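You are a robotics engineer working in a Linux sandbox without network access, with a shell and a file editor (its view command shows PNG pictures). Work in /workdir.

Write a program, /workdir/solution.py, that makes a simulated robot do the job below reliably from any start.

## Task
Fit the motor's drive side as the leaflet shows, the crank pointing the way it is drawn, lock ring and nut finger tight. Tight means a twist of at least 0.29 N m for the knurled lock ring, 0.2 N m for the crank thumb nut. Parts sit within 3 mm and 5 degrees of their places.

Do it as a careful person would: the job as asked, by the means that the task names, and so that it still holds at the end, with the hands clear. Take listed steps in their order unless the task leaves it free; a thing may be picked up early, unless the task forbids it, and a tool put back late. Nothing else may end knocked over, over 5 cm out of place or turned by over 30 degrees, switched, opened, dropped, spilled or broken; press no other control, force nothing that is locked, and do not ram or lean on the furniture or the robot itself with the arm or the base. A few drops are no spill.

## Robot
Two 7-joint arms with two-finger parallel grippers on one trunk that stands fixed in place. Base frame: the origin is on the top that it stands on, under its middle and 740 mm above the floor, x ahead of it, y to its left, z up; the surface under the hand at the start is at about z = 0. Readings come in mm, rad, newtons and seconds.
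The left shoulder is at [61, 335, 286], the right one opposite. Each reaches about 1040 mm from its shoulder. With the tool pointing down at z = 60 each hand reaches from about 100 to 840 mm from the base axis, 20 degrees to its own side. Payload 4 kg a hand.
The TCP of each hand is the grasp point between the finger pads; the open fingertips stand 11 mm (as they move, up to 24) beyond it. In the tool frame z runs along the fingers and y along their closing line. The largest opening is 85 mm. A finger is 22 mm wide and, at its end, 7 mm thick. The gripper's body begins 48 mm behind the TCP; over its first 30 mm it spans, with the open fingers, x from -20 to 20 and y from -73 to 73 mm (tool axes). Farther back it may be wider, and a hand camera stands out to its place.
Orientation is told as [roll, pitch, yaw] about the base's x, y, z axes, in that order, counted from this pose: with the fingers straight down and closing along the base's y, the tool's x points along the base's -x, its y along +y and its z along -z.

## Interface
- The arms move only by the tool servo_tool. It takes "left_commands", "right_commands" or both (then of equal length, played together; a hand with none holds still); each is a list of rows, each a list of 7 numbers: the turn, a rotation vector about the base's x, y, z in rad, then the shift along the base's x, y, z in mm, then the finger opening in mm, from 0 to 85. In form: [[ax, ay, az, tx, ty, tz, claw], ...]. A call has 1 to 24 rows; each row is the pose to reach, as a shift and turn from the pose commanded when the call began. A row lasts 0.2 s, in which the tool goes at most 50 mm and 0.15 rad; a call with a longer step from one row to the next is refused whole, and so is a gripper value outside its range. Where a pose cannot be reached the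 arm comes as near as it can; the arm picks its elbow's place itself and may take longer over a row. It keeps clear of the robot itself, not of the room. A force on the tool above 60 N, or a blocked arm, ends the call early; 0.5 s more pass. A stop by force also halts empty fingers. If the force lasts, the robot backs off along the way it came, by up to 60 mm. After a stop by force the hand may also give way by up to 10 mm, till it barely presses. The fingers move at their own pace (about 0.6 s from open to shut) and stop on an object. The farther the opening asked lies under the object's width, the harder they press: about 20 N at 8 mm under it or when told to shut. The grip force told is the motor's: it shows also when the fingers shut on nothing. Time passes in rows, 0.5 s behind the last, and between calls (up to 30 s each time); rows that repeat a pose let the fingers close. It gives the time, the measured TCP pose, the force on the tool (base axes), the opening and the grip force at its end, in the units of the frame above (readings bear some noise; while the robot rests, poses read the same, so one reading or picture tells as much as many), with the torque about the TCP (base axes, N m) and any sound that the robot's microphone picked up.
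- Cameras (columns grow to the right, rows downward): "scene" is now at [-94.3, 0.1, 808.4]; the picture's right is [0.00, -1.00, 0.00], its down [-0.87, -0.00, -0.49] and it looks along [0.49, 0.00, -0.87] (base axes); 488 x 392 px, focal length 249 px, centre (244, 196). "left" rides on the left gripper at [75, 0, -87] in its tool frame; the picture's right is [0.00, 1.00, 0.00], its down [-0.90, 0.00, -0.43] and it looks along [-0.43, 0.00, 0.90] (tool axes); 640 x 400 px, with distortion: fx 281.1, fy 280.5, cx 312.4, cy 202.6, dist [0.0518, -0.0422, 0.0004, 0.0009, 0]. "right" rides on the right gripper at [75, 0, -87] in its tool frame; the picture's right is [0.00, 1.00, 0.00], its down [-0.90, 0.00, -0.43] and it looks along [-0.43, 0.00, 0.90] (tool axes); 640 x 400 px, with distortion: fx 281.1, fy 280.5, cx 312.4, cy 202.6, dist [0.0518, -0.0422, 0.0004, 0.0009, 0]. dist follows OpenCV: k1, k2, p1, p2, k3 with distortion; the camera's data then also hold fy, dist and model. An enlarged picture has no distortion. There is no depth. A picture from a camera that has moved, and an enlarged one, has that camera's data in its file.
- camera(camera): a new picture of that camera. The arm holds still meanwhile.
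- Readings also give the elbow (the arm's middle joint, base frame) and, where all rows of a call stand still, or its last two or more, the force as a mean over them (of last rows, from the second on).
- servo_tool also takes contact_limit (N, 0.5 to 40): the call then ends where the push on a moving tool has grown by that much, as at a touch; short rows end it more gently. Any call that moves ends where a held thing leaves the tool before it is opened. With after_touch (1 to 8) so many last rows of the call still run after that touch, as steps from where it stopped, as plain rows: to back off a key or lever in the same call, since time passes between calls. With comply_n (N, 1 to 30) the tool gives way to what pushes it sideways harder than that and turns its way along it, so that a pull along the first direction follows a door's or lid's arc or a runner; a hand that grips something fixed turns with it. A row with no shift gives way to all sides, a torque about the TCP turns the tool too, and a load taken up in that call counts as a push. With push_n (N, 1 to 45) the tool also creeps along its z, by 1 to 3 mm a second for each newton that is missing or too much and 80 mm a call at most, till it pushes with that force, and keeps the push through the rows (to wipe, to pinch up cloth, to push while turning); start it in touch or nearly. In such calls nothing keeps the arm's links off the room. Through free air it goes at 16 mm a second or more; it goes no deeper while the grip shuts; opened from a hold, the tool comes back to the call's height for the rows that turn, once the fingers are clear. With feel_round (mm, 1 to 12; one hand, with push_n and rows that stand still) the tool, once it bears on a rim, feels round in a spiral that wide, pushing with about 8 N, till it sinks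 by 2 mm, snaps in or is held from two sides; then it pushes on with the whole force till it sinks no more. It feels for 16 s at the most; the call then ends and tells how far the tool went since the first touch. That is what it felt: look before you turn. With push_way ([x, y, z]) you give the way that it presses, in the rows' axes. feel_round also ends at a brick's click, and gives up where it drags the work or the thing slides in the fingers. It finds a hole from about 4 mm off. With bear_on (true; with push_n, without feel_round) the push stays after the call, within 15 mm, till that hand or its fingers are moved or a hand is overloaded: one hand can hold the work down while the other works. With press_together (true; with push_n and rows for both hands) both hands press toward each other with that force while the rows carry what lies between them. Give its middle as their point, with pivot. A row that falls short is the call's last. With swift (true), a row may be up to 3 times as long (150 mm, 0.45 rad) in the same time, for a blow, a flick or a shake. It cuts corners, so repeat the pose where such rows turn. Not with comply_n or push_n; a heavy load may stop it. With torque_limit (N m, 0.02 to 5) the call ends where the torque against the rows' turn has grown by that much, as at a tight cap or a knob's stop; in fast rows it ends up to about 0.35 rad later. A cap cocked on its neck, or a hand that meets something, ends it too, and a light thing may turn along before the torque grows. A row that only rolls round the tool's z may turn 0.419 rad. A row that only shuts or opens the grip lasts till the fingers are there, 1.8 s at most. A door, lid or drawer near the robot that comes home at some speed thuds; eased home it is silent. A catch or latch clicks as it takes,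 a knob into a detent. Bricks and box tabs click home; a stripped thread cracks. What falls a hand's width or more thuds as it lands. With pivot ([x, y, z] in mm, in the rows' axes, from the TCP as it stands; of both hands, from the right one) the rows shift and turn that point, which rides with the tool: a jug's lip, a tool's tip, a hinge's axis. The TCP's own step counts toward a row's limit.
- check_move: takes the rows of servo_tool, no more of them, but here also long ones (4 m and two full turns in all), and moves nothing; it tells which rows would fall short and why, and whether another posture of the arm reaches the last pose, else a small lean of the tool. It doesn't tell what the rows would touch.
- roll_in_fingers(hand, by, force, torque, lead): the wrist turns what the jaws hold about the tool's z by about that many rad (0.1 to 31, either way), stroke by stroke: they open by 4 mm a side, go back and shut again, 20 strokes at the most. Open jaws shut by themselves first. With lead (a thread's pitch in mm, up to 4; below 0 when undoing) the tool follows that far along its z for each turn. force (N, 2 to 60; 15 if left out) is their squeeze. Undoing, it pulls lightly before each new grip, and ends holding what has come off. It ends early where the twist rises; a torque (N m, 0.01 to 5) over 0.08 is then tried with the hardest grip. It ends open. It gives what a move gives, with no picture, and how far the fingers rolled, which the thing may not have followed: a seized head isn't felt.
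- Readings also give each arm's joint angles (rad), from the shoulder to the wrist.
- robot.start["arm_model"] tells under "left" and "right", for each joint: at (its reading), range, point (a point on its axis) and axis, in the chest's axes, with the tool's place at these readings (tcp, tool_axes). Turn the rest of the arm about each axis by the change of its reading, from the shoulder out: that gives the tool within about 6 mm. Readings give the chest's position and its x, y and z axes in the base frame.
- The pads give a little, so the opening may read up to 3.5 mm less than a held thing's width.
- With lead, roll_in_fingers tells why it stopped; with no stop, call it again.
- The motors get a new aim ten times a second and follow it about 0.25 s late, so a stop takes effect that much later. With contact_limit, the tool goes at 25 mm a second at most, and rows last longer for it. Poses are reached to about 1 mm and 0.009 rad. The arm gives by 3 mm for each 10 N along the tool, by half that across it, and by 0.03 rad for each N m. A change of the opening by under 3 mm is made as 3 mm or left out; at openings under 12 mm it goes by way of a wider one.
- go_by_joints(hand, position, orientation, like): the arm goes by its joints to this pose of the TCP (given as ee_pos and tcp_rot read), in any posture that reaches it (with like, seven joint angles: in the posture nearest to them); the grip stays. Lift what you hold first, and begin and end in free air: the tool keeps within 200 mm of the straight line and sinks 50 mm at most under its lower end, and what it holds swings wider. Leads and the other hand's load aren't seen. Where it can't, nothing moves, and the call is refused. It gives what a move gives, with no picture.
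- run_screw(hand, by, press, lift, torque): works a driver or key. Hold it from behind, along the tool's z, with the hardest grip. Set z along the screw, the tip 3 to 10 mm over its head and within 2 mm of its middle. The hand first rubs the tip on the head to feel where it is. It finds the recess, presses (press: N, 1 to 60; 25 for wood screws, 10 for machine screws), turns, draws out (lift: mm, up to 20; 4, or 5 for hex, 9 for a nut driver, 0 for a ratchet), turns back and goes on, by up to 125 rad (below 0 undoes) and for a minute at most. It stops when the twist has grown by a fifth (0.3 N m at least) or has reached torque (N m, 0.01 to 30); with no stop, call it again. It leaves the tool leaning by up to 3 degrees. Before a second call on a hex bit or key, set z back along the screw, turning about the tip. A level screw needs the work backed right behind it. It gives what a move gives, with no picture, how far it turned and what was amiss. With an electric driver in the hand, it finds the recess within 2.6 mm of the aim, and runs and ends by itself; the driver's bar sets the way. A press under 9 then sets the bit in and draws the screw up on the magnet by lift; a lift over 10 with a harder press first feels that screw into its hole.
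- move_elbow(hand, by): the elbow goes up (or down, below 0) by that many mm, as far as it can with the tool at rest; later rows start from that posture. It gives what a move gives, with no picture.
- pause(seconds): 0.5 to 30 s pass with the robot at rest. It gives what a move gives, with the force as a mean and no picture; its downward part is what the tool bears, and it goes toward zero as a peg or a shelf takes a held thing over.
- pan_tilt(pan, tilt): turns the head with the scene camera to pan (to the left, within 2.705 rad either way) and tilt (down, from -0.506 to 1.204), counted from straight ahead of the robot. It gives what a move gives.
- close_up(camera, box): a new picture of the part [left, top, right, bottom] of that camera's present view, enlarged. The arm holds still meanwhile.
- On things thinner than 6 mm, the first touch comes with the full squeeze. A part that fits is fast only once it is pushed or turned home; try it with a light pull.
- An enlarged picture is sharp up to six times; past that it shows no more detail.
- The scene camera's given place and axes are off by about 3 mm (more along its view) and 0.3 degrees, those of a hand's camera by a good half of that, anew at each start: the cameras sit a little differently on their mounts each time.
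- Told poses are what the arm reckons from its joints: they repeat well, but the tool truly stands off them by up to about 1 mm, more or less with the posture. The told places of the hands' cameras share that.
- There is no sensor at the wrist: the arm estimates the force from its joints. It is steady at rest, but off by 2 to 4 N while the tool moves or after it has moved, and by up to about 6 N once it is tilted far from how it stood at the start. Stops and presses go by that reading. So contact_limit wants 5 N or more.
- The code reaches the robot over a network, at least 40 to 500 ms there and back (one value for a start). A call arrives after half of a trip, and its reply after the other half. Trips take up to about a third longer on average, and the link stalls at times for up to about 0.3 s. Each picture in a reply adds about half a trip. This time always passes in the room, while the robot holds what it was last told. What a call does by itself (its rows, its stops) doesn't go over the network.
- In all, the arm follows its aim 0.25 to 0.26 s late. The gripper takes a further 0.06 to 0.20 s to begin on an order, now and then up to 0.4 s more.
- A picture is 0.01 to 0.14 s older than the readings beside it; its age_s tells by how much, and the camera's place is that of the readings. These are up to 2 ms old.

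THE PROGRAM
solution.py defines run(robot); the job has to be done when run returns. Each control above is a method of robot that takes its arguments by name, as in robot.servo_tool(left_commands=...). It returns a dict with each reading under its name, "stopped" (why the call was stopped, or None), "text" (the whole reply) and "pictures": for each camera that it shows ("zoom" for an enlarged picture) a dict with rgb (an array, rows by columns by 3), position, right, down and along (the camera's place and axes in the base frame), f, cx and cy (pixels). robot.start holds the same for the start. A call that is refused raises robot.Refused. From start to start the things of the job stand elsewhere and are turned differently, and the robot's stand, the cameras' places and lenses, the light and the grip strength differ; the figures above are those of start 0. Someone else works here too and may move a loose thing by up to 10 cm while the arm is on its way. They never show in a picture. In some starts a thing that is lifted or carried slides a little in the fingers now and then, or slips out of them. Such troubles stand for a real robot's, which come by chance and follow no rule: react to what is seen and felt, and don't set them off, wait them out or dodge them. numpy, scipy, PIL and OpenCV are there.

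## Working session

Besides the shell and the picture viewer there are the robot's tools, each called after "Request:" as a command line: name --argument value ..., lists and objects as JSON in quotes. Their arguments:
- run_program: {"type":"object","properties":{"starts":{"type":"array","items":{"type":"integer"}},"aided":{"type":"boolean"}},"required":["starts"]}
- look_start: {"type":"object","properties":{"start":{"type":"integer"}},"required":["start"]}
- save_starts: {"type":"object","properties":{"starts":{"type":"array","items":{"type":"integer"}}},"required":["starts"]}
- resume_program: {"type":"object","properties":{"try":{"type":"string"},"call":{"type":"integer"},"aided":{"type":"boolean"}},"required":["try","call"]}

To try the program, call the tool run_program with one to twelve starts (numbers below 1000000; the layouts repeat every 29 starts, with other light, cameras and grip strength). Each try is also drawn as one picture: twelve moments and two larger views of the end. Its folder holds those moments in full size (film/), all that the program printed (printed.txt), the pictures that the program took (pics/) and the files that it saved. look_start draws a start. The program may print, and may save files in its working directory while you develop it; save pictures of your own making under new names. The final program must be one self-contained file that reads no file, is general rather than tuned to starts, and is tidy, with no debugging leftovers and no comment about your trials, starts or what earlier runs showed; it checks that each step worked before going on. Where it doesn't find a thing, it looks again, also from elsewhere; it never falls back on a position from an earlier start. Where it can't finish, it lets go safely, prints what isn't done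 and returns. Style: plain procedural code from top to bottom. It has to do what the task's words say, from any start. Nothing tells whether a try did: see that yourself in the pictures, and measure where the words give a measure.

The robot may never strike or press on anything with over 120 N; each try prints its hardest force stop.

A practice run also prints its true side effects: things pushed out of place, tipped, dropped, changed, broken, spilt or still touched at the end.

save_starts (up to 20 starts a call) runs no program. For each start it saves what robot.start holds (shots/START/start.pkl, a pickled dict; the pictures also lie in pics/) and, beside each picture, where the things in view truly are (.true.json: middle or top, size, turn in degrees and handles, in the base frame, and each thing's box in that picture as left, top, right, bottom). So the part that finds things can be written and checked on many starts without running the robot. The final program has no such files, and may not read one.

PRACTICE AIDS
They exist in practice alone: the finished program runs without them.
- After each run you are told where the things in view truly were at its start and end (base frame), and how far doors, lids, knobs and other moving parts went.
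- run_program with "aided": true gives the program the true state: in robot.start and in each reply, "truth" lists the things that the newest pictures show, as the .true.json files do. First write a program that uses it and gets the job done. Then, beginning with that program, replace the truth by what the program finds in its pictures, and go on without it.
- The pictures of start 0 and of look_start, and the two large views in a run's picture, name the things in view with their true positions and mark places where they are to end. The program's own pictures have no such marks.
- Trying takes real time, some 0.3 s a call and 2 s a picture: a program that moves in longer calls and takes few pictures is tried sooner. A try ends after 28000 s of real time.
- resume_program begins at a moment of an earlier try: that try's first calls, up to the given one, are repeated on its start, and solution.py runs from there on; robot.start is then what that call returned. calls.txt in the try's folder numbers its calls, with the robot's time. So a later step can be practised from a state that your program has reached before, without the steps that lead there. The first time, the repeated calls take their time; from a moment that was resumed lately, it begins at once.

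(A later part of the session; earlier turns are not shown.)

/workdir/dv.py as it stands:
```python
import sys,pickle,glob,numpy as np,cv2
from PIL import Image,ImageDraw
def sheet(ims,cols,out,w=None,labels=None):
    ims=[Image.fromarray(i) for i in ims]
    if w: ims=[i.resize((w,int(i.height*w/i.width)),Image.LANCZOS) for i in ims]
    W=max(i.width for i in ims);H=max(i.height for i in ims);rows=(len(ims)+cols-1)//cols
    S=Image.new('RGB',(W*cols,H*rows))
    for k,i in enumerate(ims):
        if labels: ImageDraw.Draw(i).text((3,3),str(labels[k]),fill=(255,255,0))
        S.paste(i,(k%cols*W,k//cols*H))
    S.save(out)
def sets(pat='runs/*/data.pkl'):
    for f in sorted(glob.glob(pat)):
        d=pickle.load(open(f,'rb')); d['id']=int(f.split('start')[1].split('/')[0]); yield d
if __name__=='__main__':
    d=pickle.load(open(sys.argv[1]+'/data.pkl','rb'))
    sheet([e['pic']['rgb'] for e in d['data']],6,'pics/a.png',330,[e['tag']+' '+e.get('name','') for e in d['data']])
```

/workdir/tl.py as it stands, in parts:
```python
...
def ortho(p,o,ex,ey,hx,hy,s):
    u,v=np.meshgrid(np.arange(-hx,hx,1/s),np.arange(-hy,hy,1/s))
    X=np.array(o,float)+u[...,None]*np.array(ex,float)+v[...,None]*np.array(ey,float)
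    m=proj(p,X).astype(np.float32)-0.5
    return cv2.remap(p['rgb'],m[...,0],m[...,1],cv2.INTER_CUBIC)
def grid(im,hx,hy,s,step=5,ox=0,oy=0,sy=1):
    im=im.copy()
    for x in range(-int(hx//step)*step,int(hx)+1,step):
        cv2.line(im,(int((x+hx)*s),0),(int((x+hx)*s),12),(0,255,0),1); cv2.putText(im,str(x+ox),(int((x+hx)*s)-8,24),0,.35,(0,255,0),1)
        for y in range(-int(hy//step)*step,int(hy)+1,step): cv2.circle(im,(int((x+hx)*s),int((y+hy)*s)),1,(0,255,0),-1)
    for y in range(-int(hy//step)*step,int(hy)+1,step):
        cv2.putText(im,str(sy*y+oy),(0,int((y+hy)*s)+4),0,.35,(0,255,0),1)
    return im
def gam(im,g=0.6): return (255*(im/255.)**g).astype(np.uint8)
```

View /workdir/pics/a.png

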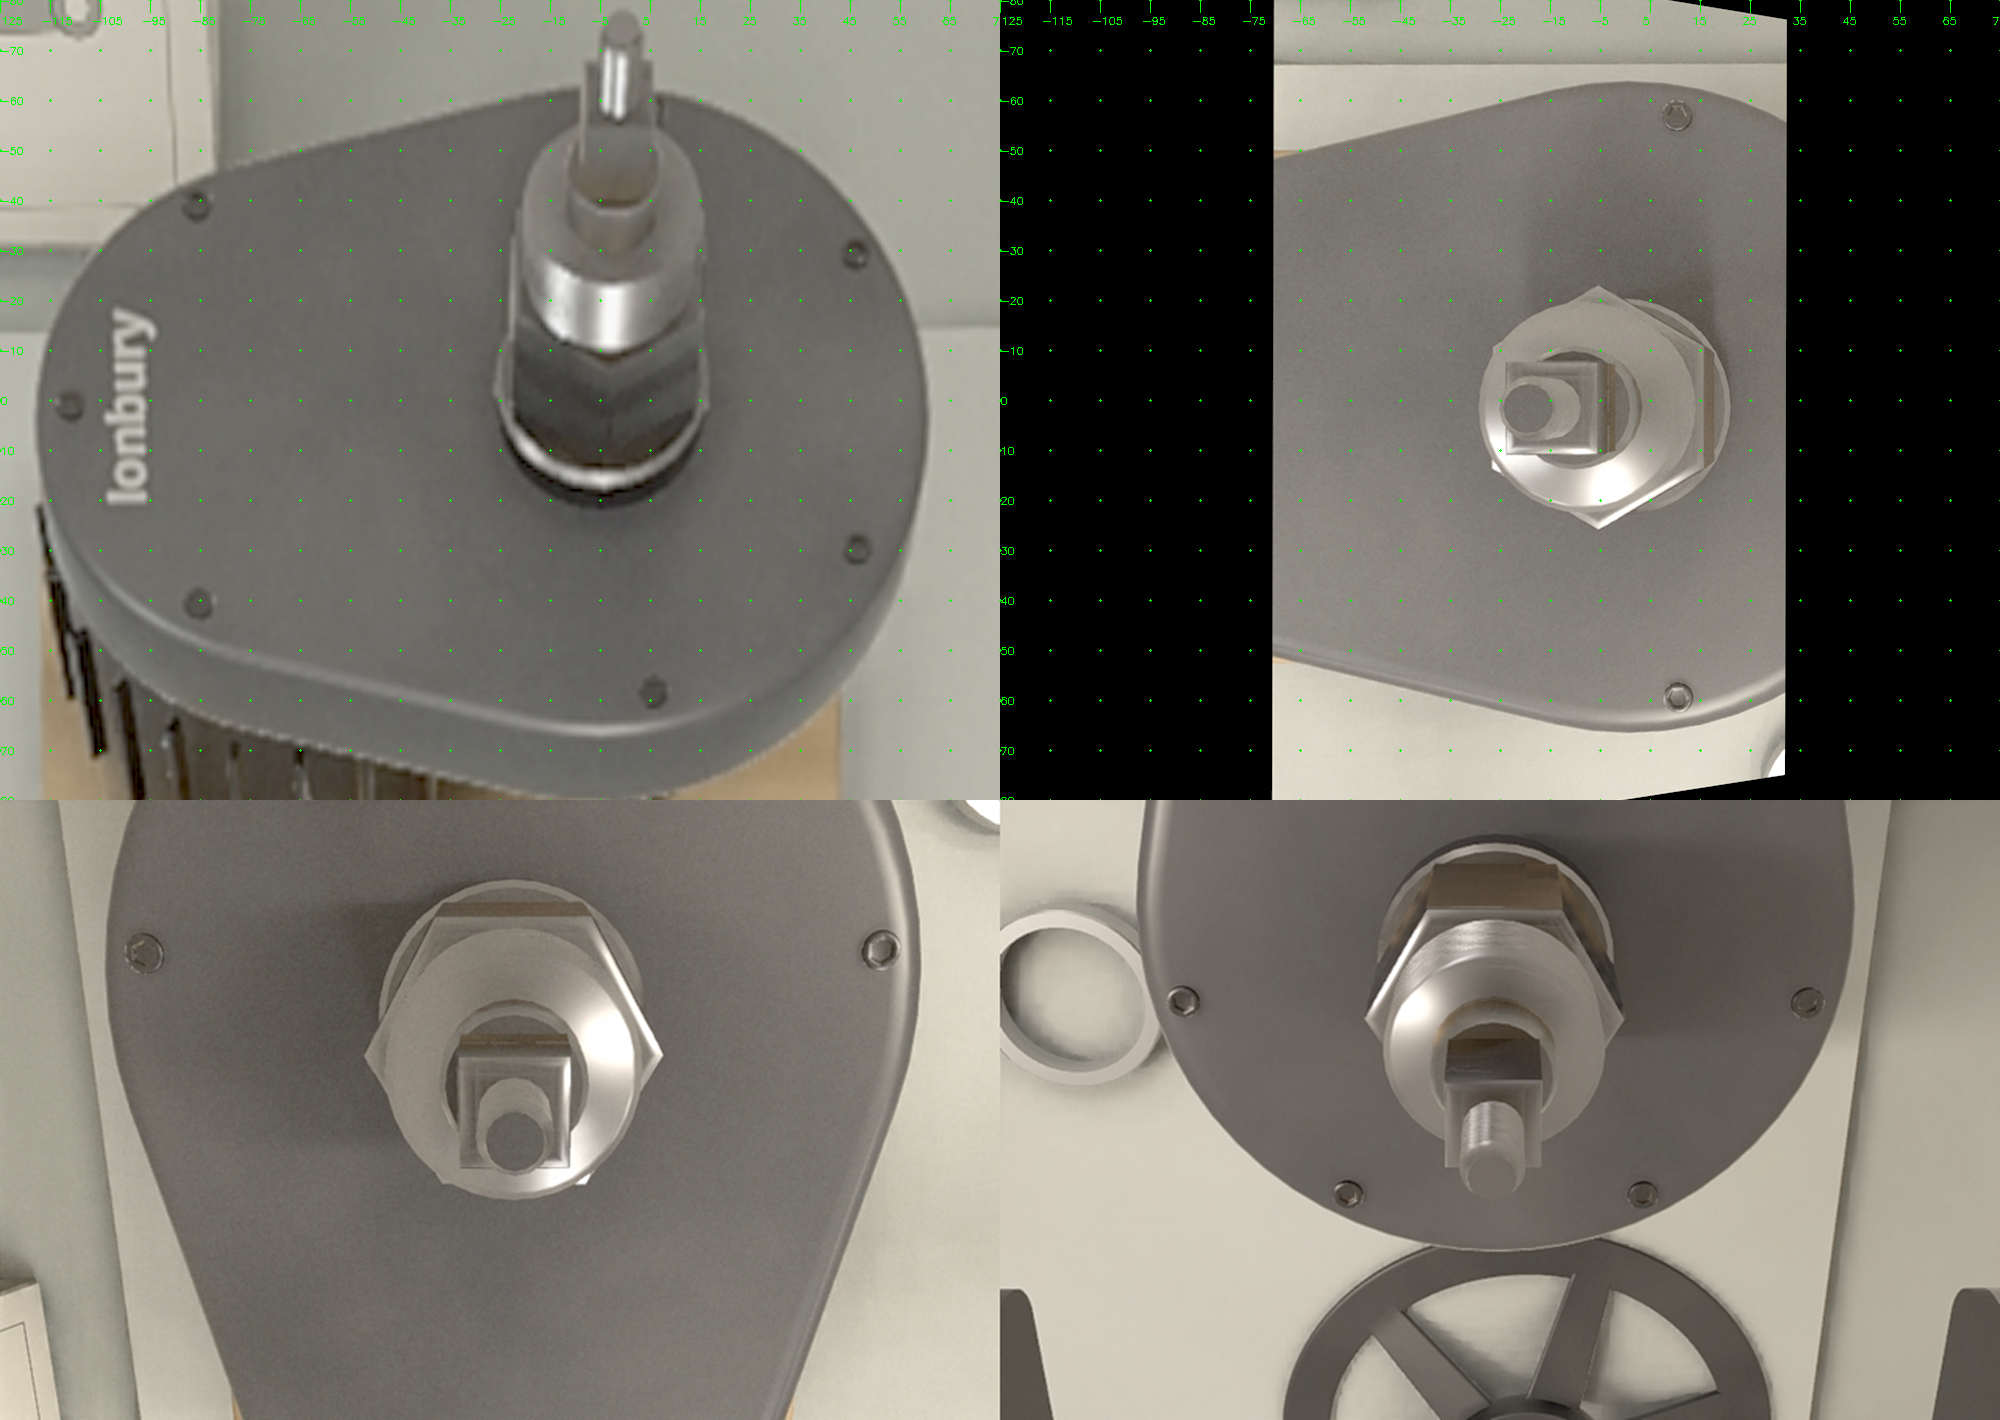

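View /workdir/pics/b.png

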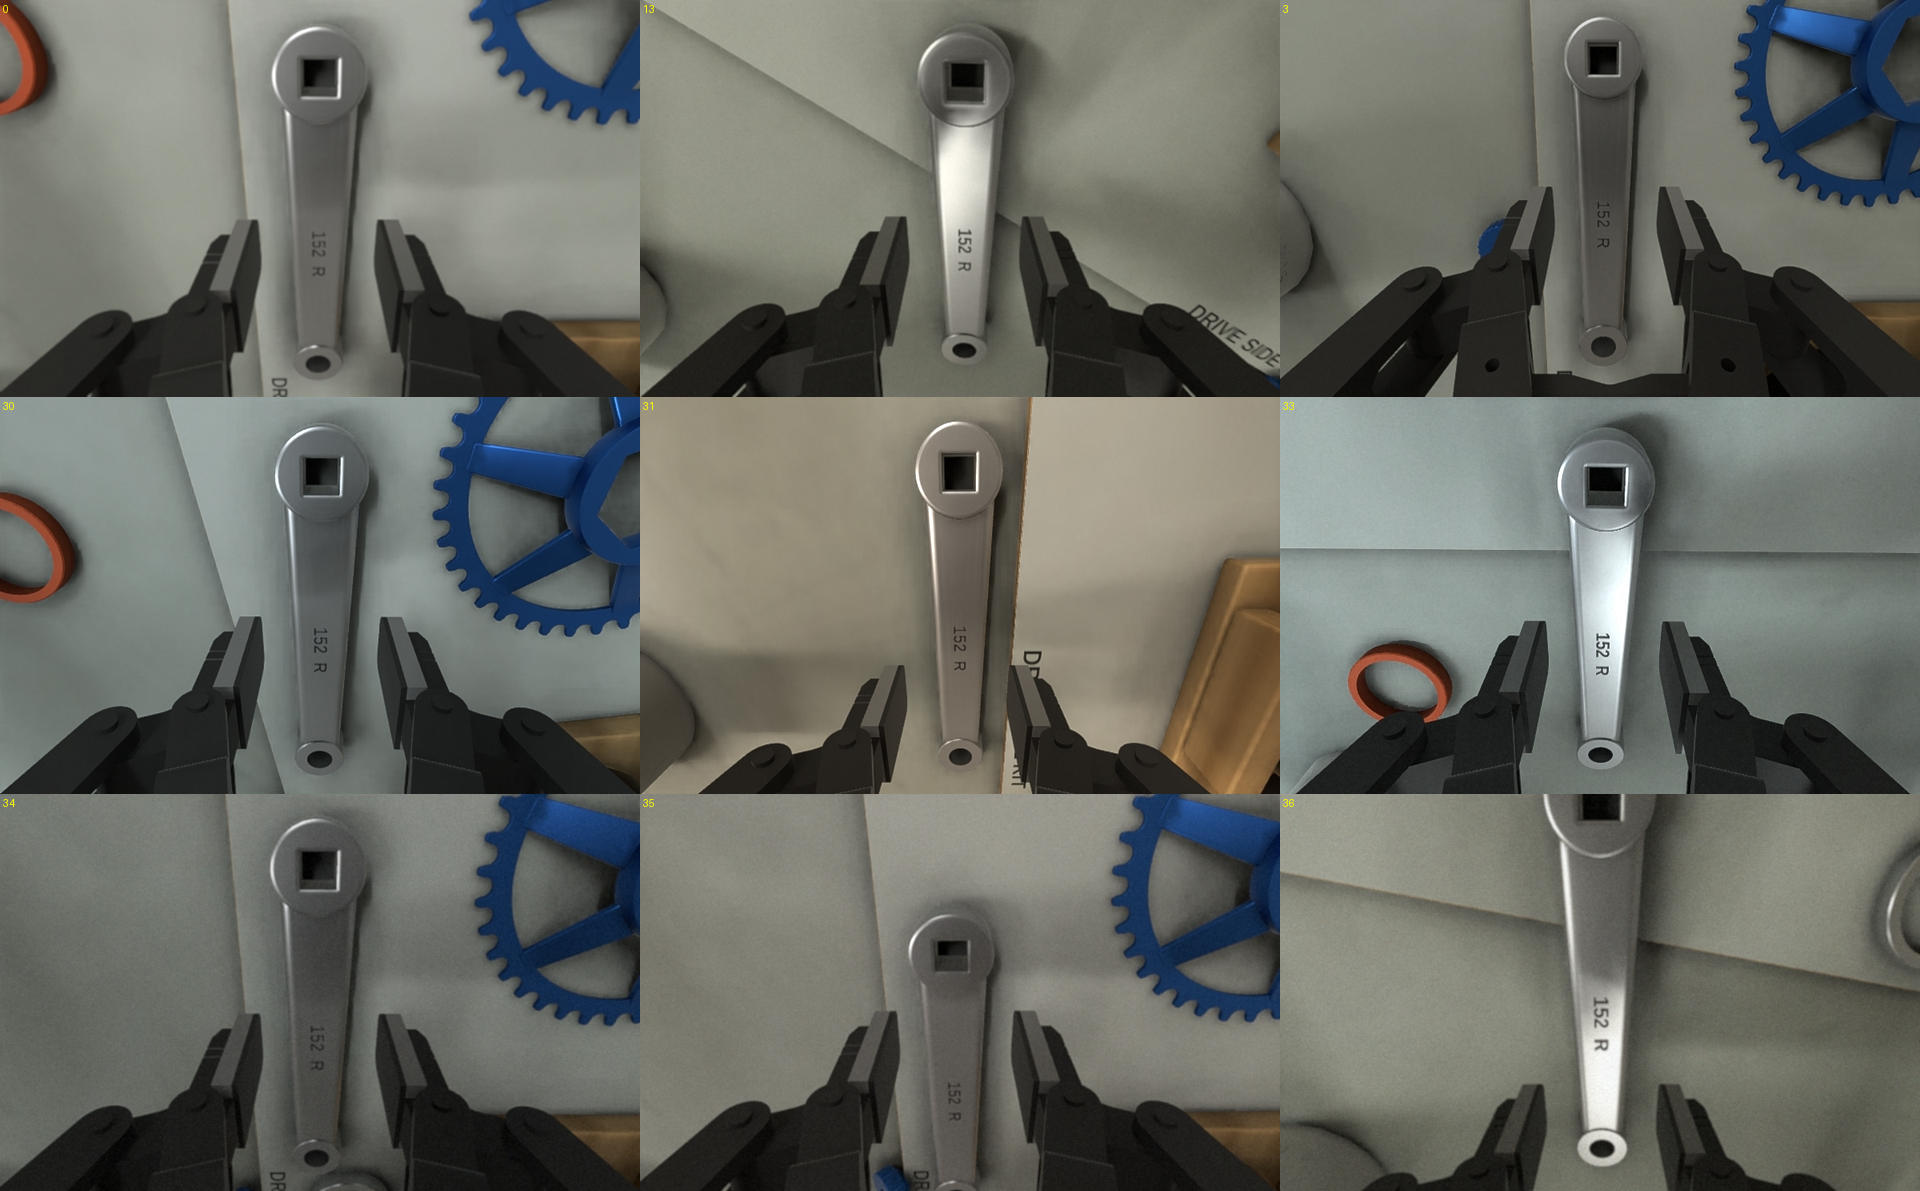

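```bash
cd /workdir && cat > m3.py <<'EOF'
from dv import *
from tl import *
D={d['id']:d for d in sets()}
TRUE={'seal':'dust seal','spacer':'chainring spacer','chainring':'dished chainring','guard':'chain guard','lock ring':'knurled lock ring','bush':'spindle bush','crank':'short crank','nut':'crank thumb nut'}
def o(k,tag,n,z,hx,hy,s,g=.6,dx=0):
    d=D[k]; e=[e for e in d['data'] if e['tag']==tag and e.get('name')==n][0]; t=d['truth'][TRUE[n]]
    y=np.radians(t['yaw']); ex=np.array([np.cos(y),np.sin(y),0]); ey=np.array([np.sin(y),-np.cos(y),0])
    return grid(gam(ortho(e['pic'],np.array([*t['centre'][:2],z])+dx*ex,ex,ey,hx,hy,s),g),hx,hy,s,10)
A=np.hstack([o(31,'far','chainring',12,90,90,5),o(31,'far','guard',12,90,90,5,.45)])
B=o(30,'near','crank',27,100,25,9)
Image.fromarray(np.vstack([A,B])).save('pics/a.png')
EOF
python3 m3.py
```

```text
(no output)
```

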